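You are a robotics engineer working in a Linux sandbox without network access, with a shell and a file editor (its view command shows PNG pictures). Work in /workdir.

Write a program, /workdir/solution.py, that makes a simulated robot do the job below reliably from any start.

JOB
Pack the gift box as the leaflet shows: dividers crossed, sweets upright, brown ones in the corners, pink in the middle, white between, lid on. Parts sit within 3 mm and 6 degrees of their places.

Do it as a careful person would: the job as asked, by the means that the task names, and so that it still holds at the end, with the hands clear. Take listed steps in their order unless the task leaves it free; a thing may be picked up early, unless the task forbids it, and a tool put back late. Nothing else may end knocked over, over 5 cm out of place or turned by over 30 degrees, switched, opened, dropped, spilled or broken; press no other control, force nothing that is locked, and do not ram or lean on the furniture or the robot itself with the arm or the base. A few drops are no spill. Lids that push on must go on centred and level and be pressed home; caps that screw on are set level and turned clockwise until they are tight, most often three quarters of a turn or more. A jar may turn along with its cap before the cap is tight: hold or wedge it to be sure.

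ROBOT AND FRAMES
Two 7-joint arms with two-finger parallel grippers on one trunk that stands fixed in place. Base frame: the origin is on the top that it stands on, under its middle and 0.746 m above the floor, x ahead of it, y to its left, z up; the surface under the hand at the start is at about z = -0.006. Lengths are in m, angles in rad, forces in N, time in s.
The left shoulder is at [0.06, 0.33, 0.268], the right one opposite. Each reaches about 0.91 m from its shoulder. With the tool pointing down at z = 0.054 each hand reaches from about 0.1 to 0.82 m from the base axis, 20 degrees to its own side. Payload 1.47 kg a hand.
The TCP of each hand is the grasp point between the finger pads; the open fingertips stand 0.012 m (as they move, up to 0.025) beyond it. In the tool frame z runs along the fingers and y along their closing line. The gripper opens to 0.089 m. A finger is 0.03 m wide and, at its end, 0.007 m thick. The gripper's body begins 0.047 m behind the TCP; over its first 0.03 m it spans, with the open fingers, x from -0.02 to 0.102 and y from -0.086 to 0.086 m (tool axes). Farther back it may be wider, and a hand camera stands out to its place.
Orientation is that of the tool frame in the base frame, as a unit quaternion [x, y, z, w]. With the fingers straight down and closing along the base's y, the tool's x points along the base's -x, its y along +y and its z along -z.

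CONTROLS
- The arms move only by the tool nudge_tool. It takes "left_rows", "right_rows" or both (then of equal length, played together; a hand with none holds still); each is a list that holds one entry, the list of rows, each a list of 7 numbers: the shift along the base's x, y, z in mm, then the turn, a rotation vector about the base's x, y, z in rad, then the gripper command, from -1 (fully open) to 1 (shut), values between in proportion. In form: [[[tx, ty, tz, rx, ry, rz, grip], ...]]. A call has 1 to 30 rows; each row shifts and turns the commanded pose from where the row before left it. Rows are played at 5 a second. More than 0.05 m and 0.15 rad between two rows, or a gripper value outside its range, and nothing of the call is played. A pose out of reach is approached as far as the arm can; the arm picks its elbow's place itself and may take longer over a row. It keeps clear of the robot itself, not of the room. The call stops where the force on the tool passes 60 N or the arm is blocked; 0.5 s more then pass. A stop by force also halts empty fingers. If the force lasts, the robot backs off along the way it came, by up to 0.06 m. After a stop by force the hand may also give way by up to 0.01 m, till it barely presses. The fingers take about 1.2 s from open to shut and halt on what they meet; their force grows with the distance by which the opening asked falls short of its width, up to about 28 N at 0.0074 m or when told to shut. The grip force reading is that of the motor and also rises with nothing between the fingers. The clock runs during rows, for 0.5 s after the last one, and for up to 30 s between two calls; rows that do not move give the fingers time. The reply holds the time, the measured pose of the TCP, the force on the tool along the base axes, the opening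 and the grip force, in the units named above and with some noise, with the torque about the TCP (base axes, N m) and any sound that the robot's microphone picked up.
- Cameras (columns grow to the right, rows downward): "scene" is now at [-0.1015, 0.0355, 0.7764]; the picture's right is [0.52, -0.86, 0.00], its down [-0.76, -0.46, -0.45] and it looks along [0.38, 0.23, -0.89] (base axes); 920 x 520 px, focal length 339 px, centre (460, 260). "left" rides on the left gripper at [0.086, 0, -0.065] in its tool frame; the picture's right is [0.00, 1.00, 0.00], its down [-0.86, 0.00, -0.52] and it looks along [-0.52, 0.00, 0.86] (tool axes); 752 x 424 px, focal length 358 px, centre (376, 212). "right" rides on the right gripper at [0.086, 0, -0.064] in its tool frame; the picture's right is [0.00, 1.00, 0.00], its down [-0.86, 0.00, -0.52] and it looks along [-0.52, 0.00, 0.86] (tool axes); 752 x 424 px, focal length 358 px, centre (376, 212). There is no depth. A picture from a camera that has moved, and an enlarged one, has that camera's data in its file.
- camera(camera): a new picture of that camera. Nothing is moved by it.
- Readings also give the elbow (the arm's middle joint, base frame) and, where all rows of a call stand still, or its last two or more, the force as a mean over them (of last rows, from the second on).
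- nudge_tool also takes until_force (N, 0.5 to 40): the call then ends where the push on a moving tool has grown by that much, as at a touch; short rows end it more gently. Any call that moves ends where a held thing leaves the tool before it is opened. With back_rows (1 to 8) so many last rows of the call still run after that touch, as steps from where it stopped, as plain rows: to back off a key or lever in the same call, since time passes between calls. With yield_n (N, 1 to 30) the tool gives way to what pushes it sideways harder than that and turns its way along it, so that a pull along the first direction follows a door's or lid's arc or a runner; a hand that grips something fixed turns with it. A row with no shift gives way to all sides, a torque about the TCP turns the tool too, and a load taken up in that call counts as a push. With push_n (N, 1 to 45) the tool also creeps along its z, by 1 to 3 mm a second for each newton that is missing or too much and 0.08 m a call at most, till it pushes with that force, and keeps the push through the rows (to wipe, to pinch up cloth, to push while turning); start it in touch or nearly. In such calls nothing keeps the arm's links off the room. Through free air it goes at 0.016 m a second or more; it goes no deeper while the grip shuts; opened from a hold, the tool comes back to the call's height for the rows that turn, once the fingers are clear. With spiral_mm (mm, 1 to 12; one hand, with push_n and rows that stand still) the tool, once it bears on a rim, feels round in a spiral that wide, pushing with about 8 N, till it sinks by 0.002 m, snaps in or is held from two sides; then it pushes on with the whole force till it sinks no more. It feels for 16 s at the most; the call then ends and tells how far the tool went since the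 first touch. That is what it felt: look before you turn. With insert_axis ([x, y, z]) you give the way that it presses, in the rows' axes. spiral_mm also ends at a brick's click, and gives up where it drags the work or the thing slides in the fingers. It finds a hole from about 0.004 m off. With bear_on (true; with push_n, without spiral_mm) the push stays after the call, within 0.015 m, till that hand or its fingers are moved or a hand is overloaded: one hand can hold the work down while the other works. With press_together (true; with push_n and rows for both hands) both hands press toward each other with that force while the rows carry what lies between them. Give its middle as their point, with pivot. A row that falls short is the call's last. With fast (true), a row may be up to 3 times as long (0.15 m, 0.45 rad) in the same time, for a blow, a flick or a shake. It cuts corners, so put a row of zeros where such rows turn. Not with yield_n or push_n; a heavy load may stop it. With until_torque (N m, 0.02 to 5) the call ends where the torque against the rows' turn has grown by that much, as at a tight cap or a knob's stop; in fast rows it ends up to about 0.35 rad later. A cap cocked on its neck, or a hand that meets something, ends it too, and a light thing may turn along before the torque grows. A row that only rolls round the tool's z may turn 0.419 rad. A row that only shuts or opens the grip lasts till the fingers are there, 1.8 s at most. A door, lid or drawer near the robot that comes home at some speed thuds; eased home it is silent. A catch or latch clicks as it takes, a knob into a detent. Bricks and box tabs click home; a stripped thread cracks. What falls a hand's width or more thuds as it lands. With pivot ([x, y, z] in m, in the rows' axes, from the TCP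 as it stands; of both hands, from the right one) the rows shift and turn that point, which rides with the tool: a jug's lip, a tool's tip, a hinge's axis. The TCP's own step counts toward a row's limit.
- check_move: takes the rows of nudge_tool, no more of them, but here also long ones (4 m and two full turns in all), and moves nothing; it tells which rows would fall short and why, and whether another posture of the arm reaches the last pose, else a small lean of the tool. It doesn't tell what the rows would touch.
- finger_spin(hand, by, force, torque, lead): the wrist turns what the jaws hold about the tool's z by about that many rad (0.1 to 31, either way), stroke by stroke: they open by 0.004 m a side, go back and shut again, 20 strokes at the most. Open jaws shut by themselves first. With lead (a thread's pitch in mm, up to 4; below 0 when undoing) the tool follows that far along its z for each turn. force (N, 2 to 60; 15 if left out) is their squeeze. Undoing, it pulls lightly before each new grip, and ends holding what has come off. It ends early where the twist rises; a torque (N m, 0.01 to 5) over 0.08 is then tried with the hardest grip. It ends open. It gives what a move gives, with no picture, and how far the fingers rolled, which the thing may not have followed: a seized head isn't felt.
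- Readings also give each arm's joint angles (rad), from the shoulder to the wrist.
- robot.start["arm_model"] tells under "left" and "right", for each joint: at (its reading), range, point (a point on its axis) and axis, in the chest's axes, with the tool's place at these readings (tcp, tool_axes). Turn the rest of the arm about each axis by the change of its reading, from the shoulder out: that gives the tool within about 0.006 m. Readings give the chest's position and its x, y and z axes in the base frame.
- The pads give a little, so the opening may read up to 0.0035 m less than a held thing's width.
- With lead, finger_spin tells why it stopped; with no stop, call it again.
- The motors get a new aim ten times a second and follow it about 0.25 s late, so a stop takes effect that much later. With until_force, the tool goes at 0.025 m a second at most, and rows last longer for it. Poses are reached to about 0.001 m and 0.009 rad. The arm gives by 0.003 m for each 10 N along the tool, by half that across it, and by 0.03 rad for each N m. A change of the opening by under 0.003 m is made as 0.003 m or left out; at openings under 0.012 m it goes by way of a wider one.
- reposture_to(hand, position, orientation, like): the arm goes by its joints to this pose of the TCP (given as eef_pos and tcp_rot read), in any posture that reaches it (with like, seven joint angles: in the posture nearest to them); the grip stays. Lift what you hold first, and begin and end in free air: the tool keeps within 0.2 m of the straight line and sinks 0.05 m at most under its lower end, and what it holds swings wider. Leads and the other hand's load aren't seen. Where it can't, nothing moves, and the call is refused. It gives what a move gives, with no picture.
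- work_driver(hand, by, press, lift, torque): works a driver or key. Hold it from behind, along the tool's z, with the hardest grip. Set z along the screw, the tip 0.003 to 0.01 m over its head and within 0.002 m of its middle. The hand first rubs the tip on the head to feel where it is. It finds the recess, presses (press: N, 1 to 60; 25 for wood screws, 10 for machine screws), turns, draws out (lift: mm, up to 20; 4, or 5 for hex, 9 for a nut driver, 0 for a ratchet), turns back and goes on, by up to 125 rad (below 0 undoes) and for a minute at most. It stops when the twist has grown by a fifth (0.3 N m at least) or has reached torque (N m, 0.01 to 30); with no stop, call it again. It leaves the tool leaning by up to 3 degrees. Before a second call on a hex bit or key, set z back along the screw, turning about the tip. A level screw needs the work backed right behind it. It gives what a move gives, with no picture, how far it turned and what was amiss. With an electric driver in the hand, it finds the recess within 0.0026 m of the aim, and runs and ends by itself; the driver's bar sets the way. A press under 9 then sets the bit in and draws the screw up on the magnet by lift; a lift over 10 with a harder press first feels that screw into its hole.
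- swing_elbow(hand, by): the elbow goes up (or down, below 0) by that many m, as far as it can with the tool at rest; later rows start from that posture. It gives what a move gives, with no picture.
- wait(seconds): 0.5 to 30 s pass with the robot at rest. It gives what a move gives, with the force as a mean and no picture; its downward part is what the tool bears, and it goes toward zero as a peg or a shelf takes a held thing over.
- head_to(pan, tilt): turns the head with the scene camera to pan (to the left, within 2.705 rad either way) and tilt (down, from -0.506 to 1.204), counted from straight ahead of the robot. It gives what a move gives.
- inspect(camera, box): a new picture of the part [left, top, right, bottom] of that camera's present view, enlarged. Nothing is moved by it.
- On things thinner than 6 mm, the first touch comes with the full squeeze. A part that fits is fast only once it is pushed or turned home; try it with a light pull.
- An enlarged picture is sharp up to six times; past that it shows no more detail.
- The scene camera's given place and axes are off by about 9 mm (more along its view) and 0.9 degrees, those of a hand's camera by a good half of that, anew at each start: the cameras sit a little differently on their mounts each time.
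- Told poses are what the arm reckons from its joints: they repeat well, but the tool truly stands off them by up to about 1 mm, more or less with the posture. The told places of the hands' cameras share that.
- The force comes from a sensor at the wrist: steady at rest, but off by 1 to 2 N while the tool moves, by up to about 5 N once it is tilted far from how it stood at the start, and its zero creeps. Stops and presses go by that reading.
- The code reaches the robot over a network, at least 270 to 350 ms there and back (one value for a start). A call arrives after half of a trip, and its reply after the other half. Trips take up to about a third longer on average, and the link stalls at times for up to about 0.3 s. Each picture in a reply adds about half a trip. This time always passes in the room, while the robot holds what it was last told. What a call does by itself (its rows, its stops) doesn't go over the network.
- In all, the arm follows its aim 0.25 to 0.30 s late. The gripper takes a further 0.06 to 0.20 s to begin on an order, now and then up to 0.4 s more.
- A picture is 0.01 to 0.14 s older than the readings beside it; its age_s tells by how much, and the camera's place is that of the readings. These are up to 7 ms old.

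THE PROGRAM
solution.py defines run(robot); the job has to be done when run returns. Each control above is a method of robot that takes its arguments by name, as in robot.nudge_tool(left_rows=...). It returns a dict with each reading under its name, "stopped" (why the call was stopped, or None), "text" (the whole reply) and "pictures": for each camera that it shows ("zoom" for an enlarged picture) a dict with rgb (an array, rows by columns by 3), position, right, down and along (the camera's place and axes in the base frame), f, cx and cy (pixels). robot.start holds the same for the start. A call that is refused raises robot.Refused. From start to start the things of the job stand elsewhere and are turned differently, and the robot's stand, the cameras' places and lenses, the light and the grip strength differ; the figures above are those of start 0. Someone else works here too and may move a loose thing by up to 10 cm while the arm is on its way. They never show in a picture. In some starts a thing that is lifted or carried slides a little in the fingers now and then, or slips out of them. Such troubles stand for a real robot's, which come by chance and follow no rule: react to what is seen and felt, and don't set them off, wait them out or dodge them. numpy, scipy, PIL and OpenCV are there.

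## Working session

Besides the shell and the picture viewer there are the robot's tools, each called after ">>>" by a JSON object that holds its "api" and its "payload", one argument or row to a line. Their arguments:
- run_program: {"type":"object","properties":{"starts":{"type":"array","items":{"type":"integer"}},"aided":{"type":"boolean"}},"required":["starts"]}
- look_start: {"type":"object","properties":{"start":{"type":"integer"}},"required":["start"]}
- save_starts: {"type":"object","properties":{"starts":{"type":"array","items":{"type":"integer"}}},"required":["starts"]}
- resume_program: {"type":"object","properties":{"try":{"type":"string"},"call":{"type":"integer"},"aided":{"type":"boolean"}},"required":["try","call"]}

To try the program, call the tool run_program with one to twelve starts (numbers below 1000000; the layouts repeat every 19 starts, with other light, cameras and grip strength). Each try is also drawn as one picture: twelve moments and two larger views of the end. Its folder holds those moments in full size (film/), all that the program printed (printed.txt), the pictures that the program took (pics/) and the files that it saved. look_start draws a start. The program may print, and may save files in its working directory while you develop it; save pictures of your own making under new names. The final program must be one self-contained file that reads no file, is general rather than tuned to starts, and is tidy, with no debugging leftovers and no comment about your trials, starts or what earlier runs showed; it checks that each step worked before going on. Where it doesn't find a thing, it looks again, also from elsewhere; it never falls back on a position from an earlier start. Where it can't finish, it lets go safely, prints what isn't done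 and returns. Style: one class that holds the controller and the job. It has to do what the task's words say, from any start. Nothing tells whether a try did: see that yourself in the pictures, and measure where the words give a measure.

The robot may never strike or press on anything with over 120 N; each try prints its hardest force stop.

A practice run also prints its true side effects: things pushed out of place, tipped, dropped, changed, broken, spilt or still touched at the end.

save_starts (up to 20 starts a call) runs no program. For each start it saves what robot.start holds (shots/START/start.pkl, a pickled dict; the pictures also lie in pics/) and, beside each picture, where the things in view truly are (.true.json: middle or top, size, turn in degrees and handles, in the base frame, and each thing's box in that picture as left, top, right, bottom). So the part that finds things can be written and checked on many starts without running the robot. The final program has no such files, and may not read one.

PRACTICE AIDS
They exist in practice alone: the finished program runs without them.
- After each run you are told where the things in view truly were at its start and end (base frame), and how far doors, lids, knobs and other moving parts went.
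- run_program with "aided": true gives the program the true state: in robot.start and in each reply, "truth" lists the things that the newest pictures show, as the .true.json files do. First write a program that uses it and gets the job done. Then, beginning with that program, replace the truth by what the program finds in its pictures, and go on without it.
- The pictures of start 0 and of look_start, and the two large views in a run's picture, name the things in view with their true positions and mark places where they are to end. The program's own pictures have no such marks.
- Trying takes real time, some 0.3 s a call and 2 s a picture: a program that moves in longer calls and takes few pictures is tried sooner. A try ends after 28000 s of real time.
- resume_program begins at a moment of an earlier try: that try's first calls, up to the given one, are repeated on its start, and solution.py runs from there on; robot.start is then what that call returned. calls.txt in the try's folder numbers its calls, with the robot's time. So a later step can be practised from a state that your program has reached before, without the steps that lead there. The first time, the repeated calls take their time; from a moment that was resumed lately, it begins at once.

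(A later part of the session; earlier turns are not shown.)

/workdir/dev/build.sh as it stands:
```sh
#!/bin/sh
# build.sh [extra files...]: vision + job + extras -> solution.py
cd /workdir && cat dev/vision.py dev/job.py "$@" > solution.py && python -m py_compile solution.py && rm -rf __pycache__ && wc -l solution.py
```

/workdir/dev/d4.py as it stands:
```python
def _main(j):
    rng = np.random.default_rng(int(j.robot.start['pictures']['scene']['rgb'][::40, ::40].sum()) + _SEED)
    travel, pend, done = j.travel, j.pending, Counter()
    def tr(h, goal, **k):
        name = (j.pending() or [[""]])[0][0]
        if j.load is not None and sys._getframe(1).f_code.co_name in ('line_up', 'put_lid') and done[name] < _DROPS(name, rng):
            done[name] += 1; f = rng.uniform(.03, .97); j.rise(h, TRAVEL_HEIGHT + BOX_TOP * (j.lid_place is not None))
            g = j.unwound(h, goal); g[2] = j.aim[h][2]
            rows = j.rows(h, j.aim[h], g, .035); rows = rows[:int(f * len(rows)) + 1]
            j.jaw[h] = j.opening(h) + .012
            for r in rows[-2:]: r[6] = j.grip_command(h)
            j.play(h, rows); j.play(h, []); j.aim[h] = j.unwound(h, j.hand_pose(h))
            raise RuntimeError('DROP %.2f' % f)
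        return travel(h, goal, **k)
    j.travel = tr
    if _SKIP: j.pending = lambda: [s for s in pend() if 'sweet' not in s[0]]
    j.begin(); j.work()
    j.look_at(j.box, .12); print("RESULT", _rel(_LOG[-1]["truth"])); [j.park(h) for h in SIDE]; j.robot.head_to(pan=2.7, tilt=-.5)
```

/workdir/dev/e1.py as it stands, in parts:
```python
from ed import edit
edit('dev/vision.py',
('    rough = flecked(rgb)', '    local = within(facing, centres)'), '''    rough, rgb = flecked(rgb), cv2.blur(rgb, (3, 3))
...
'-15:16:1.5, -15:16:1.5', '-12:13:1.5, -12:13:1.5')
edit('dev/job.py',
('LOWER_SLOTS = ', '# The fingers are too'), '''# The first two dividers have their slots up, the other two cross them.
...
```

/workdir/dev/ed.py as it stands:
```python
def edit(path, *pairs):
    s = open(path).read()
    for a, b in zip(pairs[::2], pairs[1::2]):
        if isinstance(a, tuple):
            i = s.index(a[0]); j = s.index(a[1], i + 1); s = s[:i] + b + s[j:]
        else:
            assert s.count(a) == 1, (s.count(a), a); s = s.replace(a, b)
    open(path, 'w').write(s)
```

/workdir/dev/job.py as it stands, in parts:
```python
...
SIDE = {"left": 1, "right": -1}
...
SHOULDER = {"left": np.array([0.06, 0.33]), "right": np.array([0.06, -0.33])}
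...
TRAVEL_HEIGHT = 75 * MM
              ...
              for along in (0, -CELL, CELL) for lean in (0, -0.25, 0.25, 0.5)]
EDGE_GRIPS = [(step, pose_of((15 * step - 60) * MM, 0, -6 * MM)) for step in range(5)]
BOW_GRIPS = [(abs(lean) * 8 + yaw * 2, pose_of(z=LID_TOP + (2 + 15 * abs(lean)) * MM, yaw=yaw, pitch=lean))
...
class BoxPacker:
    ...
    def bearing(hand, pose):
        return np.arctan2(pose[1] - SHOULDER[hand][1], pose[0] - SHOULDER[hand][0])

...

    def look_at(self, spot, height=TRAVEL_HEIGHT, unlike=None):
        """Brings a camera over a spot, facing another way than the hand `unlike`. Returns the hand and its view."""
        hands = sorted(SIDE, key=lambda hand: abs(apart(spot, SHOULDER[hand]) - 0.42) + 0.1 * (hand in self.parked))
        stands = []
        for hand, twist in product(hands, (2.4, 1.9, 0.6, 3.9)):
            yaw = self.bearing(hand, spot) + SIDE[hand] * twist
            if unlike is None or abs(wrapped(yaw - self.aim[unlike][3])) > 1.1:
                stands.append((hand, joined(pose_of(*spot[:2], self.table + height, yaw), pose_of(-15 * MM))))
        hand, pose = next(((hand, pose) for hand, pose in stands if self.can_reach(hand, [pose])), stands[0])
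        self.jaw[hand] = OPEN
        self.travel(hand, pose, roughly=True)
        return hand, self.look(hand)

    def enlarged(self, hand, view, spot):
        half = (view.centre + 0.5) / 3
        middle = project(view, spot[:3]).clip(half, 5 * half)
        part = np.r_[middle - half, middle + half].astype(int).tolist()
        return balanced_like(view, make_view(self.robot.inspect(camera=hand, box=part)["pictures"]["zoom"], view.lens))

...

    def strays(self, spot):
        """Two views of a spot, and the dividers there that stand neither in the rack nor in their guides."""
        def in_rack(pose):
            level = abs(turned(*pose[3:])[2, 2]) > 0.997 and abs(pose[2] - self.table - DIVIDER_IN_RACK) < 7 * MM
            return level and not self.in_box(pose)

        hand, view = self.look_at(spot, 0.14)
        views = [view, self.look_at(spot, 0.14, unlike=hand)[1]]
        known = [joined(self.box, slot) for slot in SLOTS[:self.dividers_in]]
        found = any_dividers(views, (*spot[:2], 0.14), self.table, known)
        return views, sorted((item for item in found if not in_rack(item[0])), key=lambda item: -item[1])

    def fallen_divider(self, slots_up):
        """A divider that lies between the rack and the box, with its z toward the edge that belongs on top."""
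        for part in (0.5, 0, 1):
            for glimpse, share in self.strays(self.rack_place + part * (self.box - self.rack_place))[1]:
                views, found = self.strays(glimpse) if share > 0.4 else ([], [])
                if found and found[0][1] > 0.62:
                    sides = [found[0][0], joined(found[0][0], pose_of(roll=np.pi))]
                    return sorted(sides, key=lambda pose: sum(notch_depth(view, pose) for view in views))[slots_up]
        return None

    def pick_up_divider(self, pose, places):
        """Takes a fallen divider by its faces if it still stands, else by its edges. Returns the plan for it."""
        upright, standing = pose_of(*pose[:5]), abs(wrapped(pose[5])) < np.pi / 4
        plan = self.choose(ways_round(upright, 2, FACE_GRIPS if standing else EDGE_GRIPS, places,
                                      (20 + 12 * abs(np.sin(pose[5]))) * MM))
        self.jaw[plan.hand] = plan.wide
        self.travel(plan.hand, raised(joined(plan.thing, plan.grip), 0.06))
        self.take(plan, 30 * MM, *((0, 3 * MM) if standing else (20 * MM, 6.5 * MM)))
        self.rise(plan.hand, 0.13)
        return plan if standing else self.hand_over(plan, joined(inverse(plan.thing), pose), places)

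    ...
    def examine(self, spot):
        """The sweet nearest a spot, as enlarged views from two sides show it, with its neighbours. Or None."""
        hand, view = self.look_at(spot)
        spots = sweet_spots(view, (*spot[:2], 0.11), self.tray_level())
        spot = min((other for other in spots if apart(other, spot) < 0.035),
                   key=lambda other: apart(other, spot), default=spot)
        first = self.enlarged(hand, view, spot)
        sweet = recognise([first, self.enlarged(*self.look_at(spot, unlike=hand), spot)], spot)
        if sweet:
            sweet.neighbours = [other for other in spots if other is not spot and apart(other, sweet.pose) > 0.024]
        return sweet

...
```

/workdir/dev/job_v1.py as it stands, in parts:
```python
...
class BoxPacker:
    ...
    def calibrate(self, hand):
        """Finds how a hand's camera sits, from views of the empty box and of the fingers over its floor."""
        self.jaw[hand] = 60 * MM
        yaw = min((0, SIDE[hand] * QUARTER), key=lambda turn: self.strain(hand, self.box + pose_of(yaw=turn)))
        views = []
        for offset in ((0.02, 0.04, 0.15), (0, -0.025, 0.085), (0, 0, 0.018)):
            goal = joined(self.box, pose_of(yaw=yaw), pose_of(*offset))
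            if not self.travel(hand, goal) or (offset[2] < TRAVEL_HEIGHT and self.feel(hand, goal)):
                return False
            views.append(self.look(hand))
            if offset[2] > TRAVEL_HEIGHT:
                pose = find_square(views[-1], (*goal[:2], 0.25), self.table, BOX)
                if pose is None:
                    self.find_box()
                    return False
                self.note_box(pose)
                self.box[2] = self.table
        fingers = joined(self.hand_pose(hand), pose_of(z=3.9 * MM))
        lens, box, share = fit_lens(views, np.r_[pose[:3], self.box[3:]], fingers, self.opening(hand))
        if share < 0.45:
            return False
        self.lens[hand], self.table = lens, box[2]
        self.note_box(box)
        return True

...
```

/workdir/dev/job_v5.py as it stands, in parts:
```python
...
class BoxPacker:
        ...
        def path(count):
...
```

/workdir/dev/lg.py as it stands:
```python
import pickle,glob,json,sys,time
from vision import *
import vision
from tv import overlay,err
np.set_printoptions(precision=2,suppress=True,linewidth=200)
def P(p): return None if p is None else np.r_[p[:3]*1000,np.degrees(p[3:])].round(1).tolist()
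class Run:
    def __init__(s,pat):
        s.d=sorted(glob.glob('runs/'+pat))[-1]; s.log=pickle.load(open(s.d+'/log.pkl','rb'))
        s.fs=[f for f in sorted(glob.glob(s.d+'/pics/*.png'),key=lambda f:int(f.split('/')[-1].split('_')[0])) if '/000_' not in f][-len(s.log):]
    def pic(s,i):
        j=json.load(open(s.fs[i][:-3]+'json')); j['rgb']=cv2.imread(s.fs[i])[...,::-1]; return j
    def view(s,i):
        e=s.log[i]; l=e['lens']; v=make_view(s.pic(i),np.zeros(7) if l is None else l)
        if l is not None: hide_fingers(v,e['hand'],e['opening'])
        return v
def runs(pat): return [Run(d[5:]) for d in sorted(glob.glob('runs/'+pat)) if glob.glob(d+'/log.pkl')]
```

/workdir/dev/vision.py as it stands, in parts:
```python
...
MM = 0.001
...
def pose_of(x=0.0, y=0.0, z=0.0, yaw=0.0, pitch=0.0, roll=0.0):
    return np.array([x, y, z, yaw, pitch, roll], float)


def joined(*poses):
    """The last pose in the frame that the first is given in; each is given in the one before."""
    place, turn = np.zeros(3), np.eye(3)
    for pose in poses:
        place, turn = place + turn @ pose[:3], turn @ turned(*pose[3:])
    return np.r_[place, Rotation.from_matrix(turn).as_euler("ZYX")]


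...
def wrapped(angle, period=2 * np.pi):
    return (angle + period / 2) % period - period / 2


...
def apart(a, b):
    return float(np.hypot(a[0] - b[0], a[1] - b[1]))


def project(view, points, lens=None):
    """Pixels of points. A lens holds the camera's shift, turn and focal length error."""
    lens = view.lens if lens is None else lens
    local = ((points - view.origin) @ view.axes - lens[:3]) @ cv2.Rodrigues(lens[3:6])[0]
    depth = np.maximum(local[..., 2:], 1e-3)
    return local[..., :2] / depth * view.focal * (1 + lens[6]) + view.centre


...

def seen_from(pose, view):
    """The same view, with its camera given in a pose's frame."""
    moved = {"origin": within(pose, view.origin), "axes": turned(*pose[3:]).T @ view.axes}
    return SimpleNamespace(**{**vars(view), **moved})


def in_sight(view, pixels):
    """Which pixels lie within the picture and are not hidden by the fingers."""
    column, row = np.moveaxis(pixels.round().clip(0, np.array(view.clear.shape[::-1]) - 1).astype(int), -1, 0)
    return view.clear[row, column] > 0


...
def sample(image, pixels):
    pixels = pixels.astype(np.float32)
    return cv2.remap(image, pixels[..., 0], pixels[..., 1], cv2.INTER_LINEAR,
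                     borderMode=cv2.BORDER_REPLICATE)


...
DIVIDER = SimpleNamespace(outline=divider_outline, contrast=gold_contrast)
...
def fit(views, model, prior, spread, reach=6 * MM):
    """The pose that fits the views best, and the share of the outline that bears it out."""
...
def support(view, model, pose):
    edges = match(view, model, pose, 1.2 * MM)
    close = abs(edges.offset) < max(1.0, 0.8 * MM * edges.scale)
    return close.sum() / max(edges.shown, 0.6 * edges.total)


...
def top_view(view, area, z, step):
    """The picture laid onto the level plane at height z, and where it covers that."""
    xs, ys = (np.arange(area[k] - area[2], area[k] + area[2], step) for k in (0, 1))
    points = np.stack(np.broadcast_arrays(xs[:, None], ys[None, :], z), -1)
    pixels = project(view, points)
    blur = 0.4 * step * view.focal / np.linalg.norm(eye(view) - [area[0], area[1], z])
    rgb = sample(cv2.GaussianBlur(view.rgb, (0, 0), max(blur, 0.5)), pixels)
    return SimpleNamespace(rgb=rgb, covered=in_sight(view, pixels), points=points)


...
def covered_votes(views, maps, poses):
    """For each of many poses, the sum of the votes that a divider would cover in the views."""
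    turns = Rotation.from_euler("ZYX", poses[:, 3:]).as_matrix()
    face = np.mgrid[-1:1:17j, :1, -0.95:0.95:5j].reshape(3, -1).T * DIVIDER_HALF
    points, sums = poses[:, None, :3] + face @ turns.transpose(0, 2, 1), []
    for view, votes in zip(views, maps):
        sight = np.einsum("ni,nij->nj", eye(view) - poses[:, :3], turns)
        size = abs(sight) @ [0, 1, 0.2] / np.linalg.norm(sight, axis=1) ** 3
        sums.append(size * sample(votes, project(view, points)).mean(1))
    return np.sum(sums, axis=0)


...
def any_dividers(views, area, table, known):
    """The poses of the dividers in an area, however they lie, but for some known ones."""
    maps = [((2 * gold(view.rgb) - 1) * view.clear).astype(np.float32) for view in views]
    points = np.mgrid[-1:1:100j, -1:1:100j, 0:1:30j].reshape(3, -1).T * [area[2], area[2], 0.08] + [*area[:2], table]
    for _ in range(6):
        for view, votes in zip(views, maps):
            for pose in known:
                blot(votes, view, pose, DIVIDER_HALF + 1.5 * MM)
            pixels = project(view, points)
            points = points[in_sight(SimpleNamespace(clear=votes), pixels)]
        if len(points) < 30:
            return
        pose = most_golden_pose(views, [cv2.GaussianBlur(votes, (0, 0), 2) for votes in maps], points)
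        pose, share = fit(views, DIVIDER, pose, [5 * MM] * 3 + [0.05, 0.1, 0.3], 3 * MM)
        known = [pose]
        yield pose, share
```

```bash
cd /workdir && cp dev/job.py dev/job_v6.py && cp dev/vision.py dev/vision_v6.py && cat > /tmp/e.py <<'EOF'
import sys; sys.path.insert(0,'dev')
from ed import edit
edit('dev/job.py',
'''    def look_at(self, spot, height=TRAVEL_HEIGHT, unlike=None):
        """Brings a camera over a spot, facing another way than the hand `unlike`. Returns the hand and its view."""
        hands = sorted(SIDE, key=lambda hand: abs(apart(spot, SHOULDER[hand]) - 0.42) + 0.1 * (hand in self.parked))
        stands = []
        for hand, twist in product(hands, (2.4, 1.9, 0.6, 3.9)):
            yaw = self.bearing(hand, spot) + SIDE[hand] * twist
            if unlike is None or abs(wrapped(yaw - self.aim[unlike][3])) > 1.1:
                stands.append((hand, joined(pose_of(*spot[:2], self.table + height, yaw), pose_of(-15 * MM))))
''',
'''    def look_at(self, spot, height=TRAVEL_HEIGHT, unlike=()):
        """Brings a camera over a spot, facing another way than in the views `unlike`. Returns the hand and its view."""
        hands = sorted(SIDE, key=lambda hand: abs(apart(spot, SHOULDER[hand]) - 0.42) + 0.1 * (hand in self.parked))
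        stands = []
        for hand, twist in product(hands, (2.4, 1.9, 0.6, 3.9)):
            yaw = self.bearing(hand, spot) + SIDE[hand] * twist
            stands.append((hand, joined(pose_of(*spot[:2], self.table + height, yaw), pose_of(-15 * MM))))
        stands.sort(key=lambda stand: sum(abs(wrapped(stand[1][3] - heading(view))) < 1.1 for view in unlike))
''',
'''self.enlarged(*self.look_at(spot, unlike=hand), spot)''', '''self.enlarged(*self.look_at(spot, unlike=[view]), spot)''',
'''    def strays(self, spot):
        """Two views of a spot, and''', '''    def strays(self, spot, count):
        """So many views of a spot, and''',
'''        hand, view = self.look_at(spot, 0.14)
        views = [view, self.look_at(spot, 0.14, unlike=hand)[1]]
''', '''        views = []
        for _ in range(count):
            views.append(self.look_at(spot, 0.14, unlike=views)[1])
''',
'''self.strays(self.rack_place + part * (self.box - self.rack_place))[1]''', '''self.strays(self.rack_place + part * (self.box - self.rack_place), 2)[1]''',
'''self.strays(glimpse) if''', '''self.strays(glimpse, 3) if''')
edit('dev/vision.py',
'''def seen_from(pose, view):''', '''def heading(view):
    """The yaw toward which the top of a picture points."""
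    return np.arctan2(view.axes[0, 0], -view.axes[1, 0])


def seen_from(pose, view):''',
'''        sums.append(size * sample(votes, project(view, points)).mean(1))
    return np.sum(sums, axis=0)''', '''        sums.append(size * sample(votes, project(view, points)).mean(1))
    sums = np.sort(sums, axis=0)
    return sums[-2:].sum(0) + sums[:-2].clip(0).sum(0)''',
'''            pixels = project(view, points)
            points = points[in_sight(SimpleNamespace(clear=votes), pixels)]
        if len''', '''        golden = [in_sight(SimpleNamespace(clear=votes), project(view, points)) for view, votes in zip(views, maps)]
        points = points[np.sum(golden, axis=0) >= 2]
        if len''',
'''        pose, share = fit(views, DIVIDER, pose, [5 * MM] * 3 + [0.05, 0.1, 0.3], 3 * MM)
        known = [pose]
        yield pose, share''', '''        pose, _ = fit(views, DIVIDER, pose, [5 * MM] * 3 + [0.05, 0.1, 0.3], 3 * MM)
        known = [pose]
        yield pose, sorted(support(view, DIVIDER, pose) for view in views)[-2]''',
'''"""The poses of the dividers in an area, however they lie, but for some known ones."""''', '''"""The poses of the dividers that two or more views show in an area, however they lie, but for known ones."""''')
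EOF
python /tmp/e.py; cat dev/tf.py; cat dev/show.py | head -30
```

```text
from lg import *
SLOTS = ([pose_of(way * CELL / 2, 0, BOX_FLOOR + DIVIDER_HALF[2], QUARTER) for way in (1, -1)]
         + [pose_of(0, way * CELL / 2, BOX_FLOOR + DIVIDER_HALF[2]) for way in (-1, 1)])
ims=[]
for r in runs('065_*'):
    i=len(r.log)-2; V=[r.view(i),r.view(i+1)]; e=r.log[i]; k=pickle.loads(e['state'])['dividers_in']; t0=time.time()
    T=list({tuple(t['centre']):t for x in r.log[-4:] for t in x['truth'] or [] if 'divider' in t['name']}.values())
    print(r.d,k)
    I=[(np.dstack([gold(v.rgb)]*3)*120+v.rgb*100).clip(0,255).astype(np.uint8) for v in V]
    for pose,share in any_dividers(V,(*e['hand'][:2],.14),e['table'],[joined(e['box'],s) for s in SLOTS[:k]]):
        t=min(T,key=lambda t:apart(t['centre'],pose)); tilt=np.degrees(np.arccos(turned(*pose[3:])[2,2]))
        if share>.4: print('   %.2f'%share,((pose[:3]-t['centre'])*1000).round(1),'tilt %d/%d'%(tilt,t['tilt']),'z %.0f'%((pose[2]-e['table'])*1000),np.degrees(pose[4:]).round(),np.array([[notch_depth(v,joined(pose,pose_of(roll=a))) for v in V] for a in (0,np.pi)]).ravel())
        for v,im in zip(V,I): cv2.polylines(im,[cv2.convexHull(project(v,placed(pose,CORNERS*DIVIDER_HALF)).round().astype(np.int32))],1,(255,0,0) if share>.4 else (0,0,255))
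    ims+=[cv2.resize(im[:,60:692],None,fx=.6,fy=.6,interpolation=cv2.INTER_AREA) for im in I]
cv2.imwrite('pics/m.png',np.vstack([np.hstack(ims[k:k+4]) for k in range(0,24,4)])[...,::-1])
# show.py RUN idx... : montage of looks by log index (half size with -h)
import sys,glob,cv2,numpy as np
a=sys.argv[1:]; half='-h' in a; a=[x for x in a if x!='-h']
d=sorted(glob.glob('runs/'+a[0]))[-1]
fs=[f for f in sorted(glob.glob(d+'/pics/*.png'),key=lambda f:int(f.split('/')[-1].split('_')[0])) if '/000_' not in f]
ims=[]
for i in a[1:]:
    im=cv2.resize(cv2.imread(fs[int(i)]),(500,282) if half else (752,424),interpolation=cv2.INTER_AREA); cv2.putText(im,i,(4,16),0,.5,(0,255,255),1); ims.append(im)
n=3 if half else min(2,len(ims))
while len(ims)%n: ims.append(ims[0]*0)
cv2.imwrite('pics/m.png',np.vstack([np.hstack(ims[i:i+n]) for i in range(0,len(ims),n)]))
```

```bash
cd /workdir && cat > /tmp/e.py <<'EOF'
import sys; sys.path.insert(0,'dev')
from ed import edit
edit('dev/vision.py',
'''    """The yaw toward which the top of a picture points."""
    return np.arctan2(view.axes[0, 0], -view.axes[1, 0])''', '''    return np.arctan2(view.axes[1, 2], view.axes[0, 2])''')
edit('dev/job.py',
'''EDGE_GRIPS = [(step, pose_of((15 * step - 60) * MM, 0, -6 * MM)) for step in range(5)]''',
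'''EDGE_GRIPS = [(cost, pose_of(along * MM, 0, -9 * MM)) for cost, along in enumerate((-15, 0, -30, -60, -45))]''',
'''(20 + 12 * abs(np.sin(pose[5]))) * MM''', '''(20 + 10 * abs(np.sin(pose[5]))) * MM''',
'''(20 * MM, 6.5 * MM)''', '''(20 * MM, 13 * MM)''')
EOF
python /tmp/e.py; cat > dev/opt.py <<'EOF'
_SEED = 5; _SKIP = True; _DROPS = lambda name, rng: int('divider' in name and 'check' not in name and rng.random() < .6)
EOF
sed -i "s/if 'sweet' not in s\[0\]\]/if 'sweet' not in s[0] and s[0] != 'lid']/" dev/d4.py; dev/build.sh dev/debug.py dev/opt.py dev/d4.py
```

```text
1769 solution.py
```

>>> {"api": "run_program", "payload": {
  "starts": [332,326,20,22,28,32,33,37,39,41,47,51]
}}

```text
start 332: the program ran to its end; ended at 546 s after 245 calls; force stops 0; side effects: none; picture: runs/092_start332/film.png
truly, at the start (base frame, m): 
truly, at the end (base frame, m): gift box middle [0.305, 0.021, 0.013], turned -74.0 degrees; gold divider middle [0.282, 0.014, 0.008], turned -73.0 degrees; gold divider middle [0.328, 0.028, 0.008], turned 106.0 degrees; gold divider middle [0.298, 0.044, 0.008], turned -164.0 degrees; gold divider middle [0.311, -0.002, 0.008], turned -164.0 degrees; chocolate sweet middle [0.308, -0.157, 0.013], turned -86.0 degrees; coconut sweet middle [0.37, -0.171, 0.013], turned 55.0 degrees; gift box lid middle [0.352, 0.472, 0.014], turned -59.0 degrees; spiked wheel middle [0.309, -0.961, 0.0], turned -23.0 degrees
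RESULT no truth

start 326: the program ran to its end; ended at 598 s after 276 calls; force stops 0; side effects: none; picture: runs/092_start326/film.png
truly, at the start (base frame, m): 
truly, at the end (base frame, m): gift box middle [0.276, 0.014, 0.018], turned 102.0 degrees; gold divider middle [0.252, 0.01, 0.013], turned -78.0 degrees; gold divider middle [0.299, 0.02, 0.013], turned -78.0 degrees; gold divider middle [0.271, 0.038, 0.013], turned 12.0 degrees; gold divider middle [0.28, -0.009, 0.013], turned 12.0 degrees; chocolate sweet middle [0.343, -0.159, 0.018], turned 135.0 degrees; gift box lid middle [0.233, 0.492, 0.019], turned -145.0 degrees
RESULT trouble calibrate ['right'] call 13 the box moved
RESULT no truth

start 20: the program ran to its end; ended at 638 s after 310 calls; force stops 0; side effects: none; picture: runs/092_start20/film.png
truly, at the start (base frame, m): 
truly, at the end (base frame, m): gift box middle [0.364, 0.045, 0.016], turned -4.0 degrees; gold divider middle [0.34, 0.047, 0.011], turned -94.0 degrees; gold divider middle [0.388, 0.043, 0.011], turned -94.0 degrees; gold divider middle [0.366, 0.069, 0.011], turned 175.0 degrees; gold divider middle [0.362, 0.021, 0.011], turned 176.0 degrees; chocolate sweet middle [0.199, -0.113, 0.015], turned 138.0 degrees; chocolate sweet middle [0.263, -0.121, 0.015], turned -81.0 degrees; coconut sweet middle [0.326, -0.128, 0.015], turned 60.0 degrees; gift box lid middle [0.464, 0.441, 0.016], turned 77.0 degrees; spiked wheel middle [0.334, -0.941, 0.003], turned -21.0 degrees
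RESULT trouble pack_divider [3] call 197 the fingers closed on nothing
RESULT trouble pack_divider [3] call 221 the fingers closed on nothing
RESULT trouble pack_divider [3] call 248 the fingers closed on nothing
RESULT no truth

start 22: the program ran to its end; ended at 556 s after 266 calls; force stops 0; side effects: none; picture: runs/092_start22/film.png
truly, at the start (base frame, m): 
truly, at the end (base frame, m): gift box middle [0.365, 0.003, 0.018], turned 102.0 degrees; gold divider middle [0.341, -0.002, 0.013], turned -78.0 degrees; gold divider middle [0.388, 0.008, 0.013], turned -78.0 degrees; gold divider middle [0.36, 0.027, 0.013], turned -168.0 degrees; gold divider middle [0.369, -0.02, 0.013], turned 12.0 degrees; chocolate sweet middle [0.343, -0.159, 0.018], turned 135.0 degrees; gift box lid middle [0.233, 0.492, 0.019], turned -145.0 degrees
RESULT no truth

start 28: the program ran to its end; ended at 573 s after 253 calls; force stops 0; side effects: none; picture: runs/092_start28/film.png
truly, at the start (base frame, m): 
truly, at the end (base frame, m): 
RESULT no truth

start 32: the program ran to its end; ended at 2339 s after 1188 calls; force stops 0; side effects: none; picture: runs/092_start32/film.png
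truly, at the start (base frame, m): 
truly, at the end (base frame, m): gift box middle [0.395, -0.047, 0.015], turned 90.0 degrees; gold divider middle [0.419, -0.047, 0.01], turned -90.0 degrees; gold divider middle [0.371, -0.047, 0.01], turned 90.0 degrees; gold divider middle [0.394, -0.023, 0.01], turned -180.0 degrees; gold divider middle [0.395, -0.071, 0.01], turned -180.0 degrees; chocolate sweet middle [0.312, -0.211, 0.015], turned 153.0 degrees; chocolate sweet middle [0.32, -0.274, 0.015], turned -160.0 degrees; chocolate sweet middle [0.329, -0.338, 0.015], turned -113.0 degrees; chocolate sweet middle [0.375, -0.202, 0.015], turned -66.0 degrees; coconut sweet middle [0.384, -0.266, 0.015], turned -19.0 degrees; coconut sweet middle [0.392, -0.329, 0.015], turned 28.0 degrees; coconut sweet middle [0.439, -0.194, 0.015], turned 75.0 degrees; coconut sweet middle [0.447, -0.257, 0.015], turned 122.0 degrees; strawberry sweet middle [0.456, -0.321, 0.015], turned 169.0 degrees
RESULT trouble pack_divider [0] call 165 it does not go into its guides
RESULT trouble pack_divider [0] call 384 it does not go into its guides
RESULT trouble pack_divider [0] call 555 it does not go into its guides
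RESULT trouble pack_divider [0] call 624 it does not keep still
RESULT trouble pack_divider [1] call 822 it does not go into its guides
RESULT trouble pack_divider [1] call 900 the fingers met something
RESULT trouble pack_divider [1] call 923 the fingers met something
RESULT trouble pack_divider [2] call 996 the fingers met something
RESULT trouble pack_divider [3] call 1108 no divider with its slots down is to be seen
RESULT trouble pack_divider [3] call 1128 no divider with its slots down is to be seen
RESULT no truth

start 33: the program ran to its end; ended at 1693 s after 825 calls; force stops 0; side effects: none; picture: runs/092_start33/film.png
truly, at the start (base frame, m): 
truly, at the end (base frame, m): gift box middle [0.342, -0.01, 0.013], turned -95.0 degrees; gold divider middle [0.319, -0.008, 0.008], turned -95.0 degrees; gold divider middle [0.366, -0.012, 0.008], turned -95.0 degrees; gold divider middle [0.345, 0.014, 0.008], turned 175.0 degrees; gold divider middle [0.34, -0.034, 0.008], turned 175.0 degrees; chocolate sweet middle [0.274, -0.156, 0.012], turned 122.0 degrees; chocolate sweet middle [0.249, -0.215, 0.012], turned 169.0 degrees; chocolate sweet middle [0.224, -0.274, 0.012], turned -144.0 degrees; chocolate sweet middle [0.333, -0.181, 0.012], turned -97.0 degrees; gift box lid middle [0.302, 0.385, 0.013], turned 142.0 degrees; spiked wheel middle [0.24, -0.994, 0.0], turned -27.0 degrees
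RESULT trouble pack_divider [0] call 122 the fingers met something
RESULT trouble pack_divider [0] call 151 the other hand closed on nothing
RESULT trouble pack_divider [0] call 236 the fingers met something
RESULT trouble pack_divider [0] call 367 it does not go into its guides
RESULT trouble pack_divider [1] call 521 it is not where it was seen
RESULT no truth

start 37: the program ran to its end; ended at 517 s after 238 calls; force stops 0; side effects: none; picture: runs/092_start37/film.png
truly, at the start (base frame, m): 
truly, at the end (base frame, m): gift box middle [0.334, 0.046, 0.019], turned -77.0 degrees; gold divider middle [0.311, 0.04, 0.014], turned -77.0 degrees; gold divider middle [0.358, 0.051, 0.014], turned -77.0 degrees; gold divider middle [0.328, 0.069, 0.014], turned -167.0 degrees; gold divider middle [0.339, 0.022, 0.014], turned -167.0 degrees; chocolate sweet middle [0.244, -0.112, 0.018], turned 122.0 degrees; chocolate sweet middle [0.303, -0.137, 0.018], turned -97.0 degrees; gift box lid middle [0.511, 0.436, 0.019], turned -163.0 degrees; spiked wheel middle [0.216, -0.918, 0.006], turned -27.0 degrees
RESULT no truth

start 39: the program ran to its end; ended at 603 s after 292 calls; force stops 0; side effects: none; picture: runs/092_start39/film.png
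truly, at the start (base frame, m): 
truly, at the end (base frame, m): gift box middle [0.366, 0.046, 0.016], turned -4.0 degrees; gold divider middle [0.342, 0.048, 0.011], turned -95.0 degrees; gold divider middle [0.39, 0.044, 0.011], turned -95.0 degrees; gold divider middle [0.368, 0.07, 0.011], turned 176.0 degrees; gold divider middle [0.364, 0.023, 0.011], turned -4.0 degrees; chocolate sweet middle [0.199, -0.113, 0.015], turned 138.0 degrees; chocolate sweet middle [0.191, -0.176, 0.015], turned -175.0 degrees; chocolate sweet middle [0.183, -0.24, 0.015], turned -128.0 degrees; chocolate sweet middle [0.263, -0.121, 0.015], turned -81.0 degrees; coconut sweet middle [0.255, -0.184, 0.015], turned -34.0 degrees; coconut sweet middle [0.247, -0.248, 0.015], turned 13.0 degrees; coconut sweet middle [0.326, -0.128, 0.015], turned 60.0 degrees; coconut sweet middle [0.318, -0.192, 0.015], turned 107.0 degrees; strawberry sweet middle [0.31, -0.255, 0.015], turned 154.0 degrees; spiked wheel middle [0.334, -0.941, 0.003], turned -21.0 degrees
RESULT trouble pack_divider [3] call 216 it does not keep still
RESULT no truth

start 41: the program ran to its end; ended at 630 s after 283 calls; force stops 0; side effects: none; picture: runs/092_start41/film.png
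truly, at the start (base frame, m): 
truly, at the end (base frame, m): 
RESULT no truth

start 47: the program ran to its end; ended at 827 s after 427 calls; force stops 0; side effects: none; picture: runs/092_start47/film.png
truly, at the start (base frame, m): 
truly, at the end (base frame, m): gift box middle [0.306, 0.016, 0.013], turned -74.0 degrees; gold divider middle [0.283, 0.009, 0.008], turned -74.0 degrees; gold divider middle [0.33, 0.023, 0.008], turned -74.0 degrees; gold divider middle [0.299, 0.039, 0.008], turned -164.0 degrees; gold divider middle [0.313, -0.007, 0.008], turned -164.0 degrees; chocolate sweet middle [0.245, -0.144, 0.013], turned 133.0 degrees; chocolate sweet middle [0.308, -0.157, 0.013], turned -86.0 degrees; coconut sweet middle [0.37, -0.171, 0.013], turned 55.0 degrees; gift box lid middle [0.352, 0.472, 0.014], turned -59.0 degrees; spiked wheel middle [0.309, -0.961, 0.0], turned -23.0 degrees
RESULT trouble pack_divider [1] call 128 it does not keep still
RESULT trouble pack_divider [1] call 170 the fingers met something
RESULT no truth

start 51: the program ran to its end; ended at 1276 s after 684 calls; force stops 0; side effects: none; picture: runs/092_start51/film.png
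truly, at the start (base frame, m): 
truly, at the end (base frame, m): gift box middle [0.381, -0.037, 0.015], turned 97.0 degrees; gold divider middle [0.357, -0.039, 0.01], turned -83.0 degrees; gold divider middle [0.405, -0.034, 0.01], turned 97.0 degrees; gold divider middle [0.384, -0.06, 0.01], turned 7.0 degrees; gold divider middle [0.378, -0.013, 0.01], turned -173.0 degrees; chocolate sweet middle [0.375, -0.202, 0.015], turned -66.0 degrees; coconut sweet middle [0.439, -0.194, 0.015], turned 75.0 degrees; coconut sweet middle [0.447, -0.257, 0.015], turned 122.0 degrees; gift box lid middle [0.234, 0.38, 0.016], turned -86.0 degrees
RESULT trouble pack_divider [0] call 72 the fingers closed on nothing
RESULT trouble pack_divider [1] call 168 the fingers closed on nothing
RESULT trouble pack_divider [1] call 192 the fingers closed on nothing
RESULT trouble pack_divider [1] call 214 the fingers closed on nothing
RESULT trouble pack_divider [1] call 237 the fingers closed on nothing
RESULT no truth
```

```bash
cd /workdir; for s in 332 326 20 22 28 32 33 37 39 41 47 51; do echo "$s drops $(grep -c DROP runs/092_start$s/debug.txt) hand_over $(grep -c '>> hand_over' runs/092_start$s/debug.txt)"; done; grep -v '^   look\|settle\|measure_box\|TRUTH' runs/092_start32/debug.txt | cut -c1-200 | sed -n 5,100p
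```

```text
332 drops 2 hand_over 2
326 drops 2 hand_over 2
20 drops 2 hand_over 1
22 drops 3 hand_over 1
28 drops 2 hand_over 2
32 drops 3 hand_over 3
33 drops 4 hand_over 6
37 drops 1 hand_over 0
39 drops 2 hand_over 1
41 drops 3 hand_over 2
47 drops 2 hand_over 0
51 drops 3 hand_over 1
>> pack_divider [0] call 28 t 71.3
>> take_from_rack [True] call 28 t 71.3
  plan left [232.8, 167.8, 12.1, 103.8, 0.0, 0.0] [0.0, 0.0, -7.0, 0.0, 0.0, 0.0] [24.0, 0.0, 15.0, 90.0, 0.0, 0.0]
  plan left [228.8, 155.4, 12.1, 103.2, 0.0, 0.0] [0.0, 0.0, -7.0, 0.0, 0.0, 0.0] [24.0, 0.0, 15.0, 90.0, 0.0, 0.0]
>> take [0] call 37 t 98.7
    jaw 0.0 -> 2.4/21.7
    fit pack_divider DIV [0.6, 0.1, 6.8, 0.2, 0.1, 0.0] d [0.0, 0.1, 0.0, 0.2, 0.0, 0.0] 0.66
>> line_up [] call 45 t 114.7
RESULT trouble pack_divider [0] call 48 DROP 0.38
>> recover [] call 48 t 120.9
    jaw 20.0 -> 19.9/0.1
>> pack_divider [0] call 49 t 122.5
>> fallen_divider [True] call 49 t 122.5
>> strays [2] call 49 t 122.5
  strays [([284.8, 101.4, 19.6, 101.0, -10.0, -4.1], 0.41), ([277.6, 140.7, 16.2, -79.8, -1.9, 4.3], 0.38)]
>> strays [3] call 55 t 129.3
  strays [([284.5, 97.9, 18.4, 101.0, -10.1, 0.5], 0.79)]
>> pick_up_divider [] call 64 t 147.3
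  plan left [284.5, 97.9, 18.4, 101.0, -10.1, 0.0] [0.0, 0.0, -7.0, 0.0, 0.0, 0.0] [24.0, 0.0, 15.0, 90.0, 0.0, 0.0]
>> take [0] call 66 t 153.6
    jaw 0.0 -> 4.9/24.8
    fit pack_divider DIV [0.2, 0.0, 7.3, -1.1, 0.4, 0.0] d [-0.0, 0.0, 0.0, -1.1, 0.0, 0.0] 0.66
>> line_up [] call 74 t 174.5
>> lower_in ['left'] call 80 t 183.4
   touch call 81 [0.2, -0.5, 58.8] [-1.1, -0.5, 0.3] [0.07, -0.15, 0.0]
   touch call 85 [-0.0, -0.3, 58.4] [-0.6, -0.3, 0.2] [0.05, -0.08, 0.0]
   touch call 88 [-0.3, -0.5, 58.0] [-0.9, -0.5, 0.2] [0.07, -0.13, 0.0]
   touch call 91 [0.6, 0.2, 57.4] [-0.9, -0.3, 0.3] [0.05, -0.14, 0.0]
   touch call 95 [0.2, -0.4, 56.7] [-0.9, -0.4, 0.2] [0.06, -0.13, 0.01]
   touch call 98 [0.1, 0.0, 56.4] [-0.9, -0.6, 0.4] [0.08, -0.12, 0.0]
   touch call 102 [0.0, -0.4, 56.1] [-0.9, -0.5, 0.4] [0.08, -0.12, 0.0]
   touch call 105 [0.4, 0.1, 54.9] [-1.0, -0.4, 0.4] [0.05, -0.14, 0.0]
   touch call 111 [0.5, -0.5, 54.8] [-1.0, -0.4, 0.3] [0.06, -0.15, 0.0]
   touch call 115 [0.5, 0.1, 54.0] [-1.1, -0.5, 0.9] [0.13, -0.13, 0.01]
   touch call 118 [-0.2, 0.0, 53.7] [-0.8, -0.5, 0.4] [0.08, -0.11, 0.0]
   touch call 124 [-0.2, 0.4, 53.1] [-1.0, -0.4, 0.2] [0.06, -0.14, 0.01]
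   touch call 127 [-0.2, -0.0, 52.7] [-0.8, -0.3, 0.3] [0.05, -0.11, 0.01]
   touch call 131 [-0.3, -0.6, 52.5] [-0.8, -0.4, 0.2] [0.06, -0.1, 0.0]
   touch call 134 [0.3, 0.1, 51.3] [-0.8, -0.2, 0.8] [0.09, -0.08, 0.01]
   touch call 140 [-0.4, 0.6, 51.0] [-0.9, -0.5, 0.3] [0.07, -0.12, 0.01]
   touch call 143 [0.4, -0.3, 50.2] [-0.9, -0.4, 0.3] [0.07, -0.13, 0.0]
   touch call 149 [-0.6, -0.7, 49.5] [-0.7, -0.4, 0.3] [0.05, -0.11, 0.0]
   touch call 152 [0.5, -0.0, 49.1] [-0.9, -0.2, 0.2] [0.04, -0.13, 0.01]
   touch call 155 [-0.2, 0.3, 48.8] [-0.7, -0.3, 0.3] [0.03, -0.1, 0.02]
   touch call 159 [-0.2, -0.3, 48.3] [-0.9, -0.2, 0.1] [0.03, -0.12, 0.01]
   touch call 162 [0.3, -0.1, 49.1] [-1.0, 0.2, 0.9] [-0.01, -0.12, 0.01]
   touch call 165 [-0.0, -0.1, 47.6] [-0.8, -0.3, 0.4] [0.06, -0.11, 0.01]
RESULT trouble pack_divider [0] call 165 it does not go into its guides
>> recover [] call 165 t 310.1
>> lower_in ['left'] call 168 t 316.3
   touch call 169 [-0.3, 0.5, 12.8] [-0.8, -0.3, 0.1] [0.05, -0.11, -0.01]
   touch call 175 [-0.4, -0.3, 12.5] [-0.8, -0.5, 0.3] [0.07, -0.12, -0.02]
   touch call 178 [0.1, 0.2, 11.8] [-0.9, -0.5, 0.0] [0.07, -0.14, -0.02]
   touch call 182 [-0.2, -0.4, 11.4] [-1.0, -0.4, 0.1] [0.05, -0.15, -0.01]
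   touch call 183 [0.1, 0.9, 4.8] [-0.7, -0.8, 0.4] [0.13, -0.12, -0.02]
    jaw 20.1 -> 19.9/0.1
>> pack_divider [0] call 185 t 345.1
>> fallen_divider [True] call 185 t 345.1
>> strays [2] call 185 t 345.1
  strays [([320.8, 173.9, 11.8, 100.6, 0.2, -11.3], 0.69), ([320.8, 173.9, 11.7, 100.6, 0.2, -11.3], 0.69), ([320.8, 173.9, 11.7, 100.6, 0.2, -11.3], 0.69), ([320.8, 173.9, 11.7, 100.6, 0.2, -11.3], 0
>> strays [3] call 191 t 352.0
  strays [([279.1, 106.1, 20.8, -78.2, 10.3, -15.4], 0.38), ([274.1, 150.7, 20.2, -79.3, 2.3, -0.7], 0.33)]
>> strays [3] call 200 t 370.4
  strays [([273.9, 150.7, 19.9, -79.3, 2.2, -0.7], 0.4), ([279.1, 105.5, 20.5, 101.8, -10.3, 15.0], 0.38)]
>> strays [3] call 209 t 389.2
  strays [([279.0, 106.5, 20.5, 101.8, -10.3, 14.6], 0.4), ([273.9, 150.7, 19.7, -79.3, 2.1, -0.9], 0.35)]
>> strays [3] call 218 t 407.9
  strays [([278.9, 106.1, 20.5, 101.8, -10.3, 15.3], 0.37), ([273.9, 150.4, 19.9, 100.7, -2.3, 0.7], 0.33)]
>> strays [3] call 228 t 428.1
  strays [([279.1, 106.0, 20.5, 101.8, -10.4, 14.9], 0.37), ([273.8, 151.4, 19.7, -79.3, 2.3, -0.9], 0.35)]
>> strays [2] call 237 t 446.8
  strays [([274.7, 155.6, 16.0, -78.5, 5.2, -1.2], 0.46), ([274.7, 155.6, 16.0, 101.5, -5.1, 1.2], 0.46), ([288.3, 117.0, 4.7, -78.4, 9.1, 14.7], 0.33)]
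>> strays [3] call 244 t 460.2
  strays [([274.4, 149.2, 19.1, 100.7, -2.6, 1.1], 0.59)]
>> strays [3] call 254 t 480.1
  strays [([320.5, 174.4, 11.4, 100.7, -0.3, -12.1], 0.58), ([273.8, 152.5, 19.7, -79.5, 2.1, 2.1], 0.44)]
>> strays [2] call 263 t 498.6
  strays []
>> take_from_rack [True] call 269 t 510.4
  plan left [289.1, 111.3, 12.1, 97.1, 0.0, 0.0] [0.0, 0.0, -7.0, 0.0, 0.0, 0.0] [24.0, 0.0, 15.0, 90.0, 0.0, 0.0]
  plan left [282.2, 105.3, 12.1, 101.9, 0.0, 0.0] [0.0, 0.0, -7.0, 0.0, 0.0, 0.0] [24.0, 0.0, 15.0, 90.0, 0.0, 0.0]
  plan left [283.6, 99.4, 12.1, 101.8, 0.0, 0.0] [0.0, 0.0, -7.0, 0.0, 0.0, 0.0] [24.0, 0.0, 15.0, 90.0, 0.0, 0.0]
>> take [0] call 281 t 538.1
    jaw 0.0 -> 4.9/25.4
    fit pack_divider DIV [-0.5, 0.7, 6.8, -0.3, 0.2, 0.0] d [-0.2, 0.7, 0.0, -0.3, 0.0, 0.0] 0.44
>> line_up [] call 288 t 552.4
>> lower_in ['left'] call 298 t 567.7
   touch call 299 [0.4, -0.1, 34.2] [-0.4, -0.3, -0.1] [0.07, -0.04, 0.02]
   touch call 305 [-0.3, -0.4, 34.9] [-0.5, -0.1, 0.4] [0.06, -0.05, 0.03]
   touch call 308 [-0.5, -0.0, 34.8] [-0.1, -0.1, 0.2] [0.05, 0.01, 0.03]
   touch call 311 [0.2, 0.3, 33.5] [-0.2, -0.2, -0.6] [0.05, -0.02, 0.01]
   touch call 317 [-0.5, -0.3, 32.1] [-0.2, -0.2, 0.0] [0.09, -0.02, 0.02]
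   touch call 323 [0.5, -0.1, 32.4] [-0.2, -0.2, -0.4] [0.05, -0.03, 0.02]
   touch call 326 [-0.1, -0.5, 31.5] [-0.1, -0.2, -0.1] [0.03, -0.01, 0.02]
   touch call 330 [0.0, -0.1, 30.7] [-0.2, -0.2, -0.7] [0.05, -0.02, 0.02]
   touch call 333 [-0.3, 0.3, 30.5] [0.0, -0.2, -0.5] [0.06, 0.0, 0.02]
```

```bash
cd /workdir && for s in 39 47; do echo == $s; grep -v '^   look\|settle\|TRUTH' runs/092_start$s/debug.txt | cut -c1-200 | grep -B22 -A12 'keep still'; done
```

```text
== 39
>> hand_over [] call 158 t 326.8
    jaw 0.0 -> 2.3/24.4
    jaw 34.0 -> 34.0/0.1
    fit pack_divider DIV [47.8, 0.8, 0.0, 0.1, 0.0, 0.0] d [0.2, 0.8, 0.0, 0.1, 0.0, 0.0] 0.35
>> line_up [] call 165 t 347.1
    fit measure_box BOX [365.3, 46.1, -4.0, -4.2, 0.0, 0.0] d [-0.1, 0.6, 0.0, -0.0, 0.0, 0.0] 0.82
    fit measure_box BOX [365.3, 46.1, -4.1, -4.2, 0.0, 0.0] d [0.0, 0.0, -0.2, -0.0, 0.0, 0.0] 0.77
>> lower_in ['right'] call 179 t 375.6
   touch call 180 [0.7, 0.1, 14.4] [0.4, 0.0, 0.0] [-0.03, 0.04, 0.0]
   touch call 186 [0.3, -0.1, 7.4] [0.5, -0.1, 0.4] [-0.02, -0.02, -0.01]
   touch call 187 [-0.2, 1.1, 4.8] [0.0, -0.4, 0.4] [0.0, 0.02, -0.01]
    jaw 14.0 -> 14.0/0.0
>> press_divider ['right'] call 189 t 397.2
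    fit measure_box BOX [365.8, 46.8, -4.3, -4.5, 0.0, 0.0] d [0.5, 0.7, -0.3, -0.3, 0.0, 0.0] 0.88
   touch call 197 [-0.2, -0.3, 6.0] [0.1, -0.2, 0.7] [0.01, 0.02, -0.01]
>> pack_divider [3] call 197 t 410.4
>> take_from_rack [False] call 197 t 410.4
  plan left [290.2, 255.9, 13.0, 86.9, 0.0, 0.0] [0.0, 0.0, -7.0, 0.0, 0.0, 0.0] [0.0, 24.0, 15.0, 0.0, 0.0, 0.0]
  plan left [279.8, 243.9, 13.0, 86.4, 0.0, 0.0] [0.0, 0.0, -7.0, 0.0, 0.0, 0.0] [0.0, 24.0, 15.0, 0.0, 0.0, 0.0]
  plan left [278.4, 219.4, 13.0, 86.3, 0.0, 0.0] [0.0, 0.0, -7.0, 0.0, 0.0, 0.0] [0.0, 24.0, 15.0, 0.0, 0.0, 0.0]
  plan left [280.0, 243.9, 13.0, 86.3, 0.0, 0.0] [0.0, 0.0, -7.0, 0.0, 0.0, 0.0] [0.0, 24.0, 15.0, 0.0, 0.0, 0.0]
  plan left [279.2, 234.1, 13.0, 86.3, 0.0, 0.0] [0.0, 0.0, -7.0, 0.0, 0.0, 0.0] [0.0, 24.0, 15.0, 0.0, 0.0, 0.0]
RESULT trouble pack_divider [3] call 216 it does not keep still
>> recover [] call 216 t 441.8
>> pack_divider [3] call 216 t 441.8
>> take_from_rack [False] call 216 t 441.8
  plan left [280.0, 243.2, 13.0, 86.2, 0.0, 0.0] [0.0, 0.0, -7.0, 0.0, 0.0, 0.0] [0.0, 24.0, 15.0, 0.0, 0.0, 0.0]
  plan left [279.9, 243.7, 13.0, 86.3, 0.0, 0.0] [0.0, 0.0, -7.0, 0.0, 0.0, 0.0] [0.0, 24.0, 15.0, 0.0, 0.0, 0.0]
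>> take [0] call 227 t 469.2
    jaw 0.0 -> 2.3/24.3
    fit pack_divider DIV [0.6, 0.1, 7.1, -0.1, -0.2, 0.0] d [-0.0, 0.1, 0.0, -0.1, 0.0, 0.0] 0.7
>> line_up [] call 233 t 481.7
RESULT trouble pack_divider [3] call 236 DROP 0.27
>> recover [] call 236 t 487.8
    jaw 20.0 -> 20.0/0.1
== 47
  plan left [304.7, 230.0, 10.4, 82.3, 0.0, 0.0] [0.0, 0.0, -7.0, 0.0, 0.0, 0.0] [-24.0, 0.0, 15.0, 90.0, 0.0, 0.0]
>> take [0] call 80 t 173.3
    jaw 0.0 -> 2.3/24.6
    fit pack_divider DIV [0.2, -0.4, 6.3, -0.1, -0.1, 0.0] d [0.0, -0.4, 0.0, -0.1, 0.0, 0.0] 0.66
>> line_up [] call 87 t 187.4
RESULT trouble pack_divider [1] call 90 DROP 0.48
>> recover [] call 90 t 193.6
    jaw 20.0 -> 20.0/0.2
>> pack_divider [1] call 91 t 195.2
>> fallen_divider [True] call 91 t 195.2
>> strays [2] call 91 t 195.2
  strays []
>> strays [2] call 97 t 202.0
  strays []
>> strays [2] call 103 t 213.1
  strays [([370.7, 170.3, 73.6, 82.2, -0.3, -23.9], 0.37)]
>> take_from_rack [True] call 109 t 223.4
  plan left [294.6, 178.5, 10.4, 80.3, 0.0, 0.0] [0.0, 0.0, -7.0, 0.0, 0.0, 0.0] [-24.0, 0.0, 15.0, 90.0, 0.0, 0.0]
  plan left [296.2, 168.0, 10.4, 82.4, 0.0, 0.0] [0.0, 0.0, -7.0, 0.0, 0.0, 0.0] [-24.0, 0.0, 15.0, 90.0, 0.0, 0.0]
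  plan left [296.9, 173.8, 10.4, 82.3, 0.0, 0.0] [0.0, 0.0, -7.0, 0.0, 0.0, 0.0] [-24.0, 0.0, 15.0, 90.0, 0.0, 0.0]
  plan left [295.7, 167.9, 10.4, 82.4, 0.0, 0.0] [0.0, 0.0, -7.0, 0.0, 0.0, 0.0] [-24.0, 0.0, 15.0, 90.0, 0.0, 0.0]
  plan left [296.8, 174.2, 10.4, 82.3, 0.0, 0.0] [0.0, 0.0, -7.0, 0.0, 0.0, 0.0] [-24.0, 0.0, 15.0, 90.0, 0.0, 0.0]
RESULT trouble pack_divider [1] call 128 it does not keep still
>> recover [] call 128 t 256.6
>> pack_divider [1] call 128 t 256.6
>> fallen_divider [True] call 128 t 256.6
>> strays [2] call 128 t 256.6
  strays []
>> strays [2] call 134 t 264.7
  strays []
>> strays [2] call 141 t 277.2
  strays [([370.7, 165.8, 72.8, 82.2, -0.8, -23.4], 0.36)]
>> take_from_rack [True] call 147 t 287.3
  plan left [296.0, 168.4, 10.4, 82.2, 0.0, 0.0] [0.0, 0.0, -7.0, 0.0, 0.0, 0.0] [-24.0, 0.0, 15.0, 90.0, 0.0, 0.0]
  plan left [296.1, 169.4, 10.4, 82.3, 0.0, 0.0] [0.0, 0.0, -7.0, 0.0, 0.0, 0.0] [-24.0, 0.0, 15.0, 90.0, 0.0, 0.0]
```

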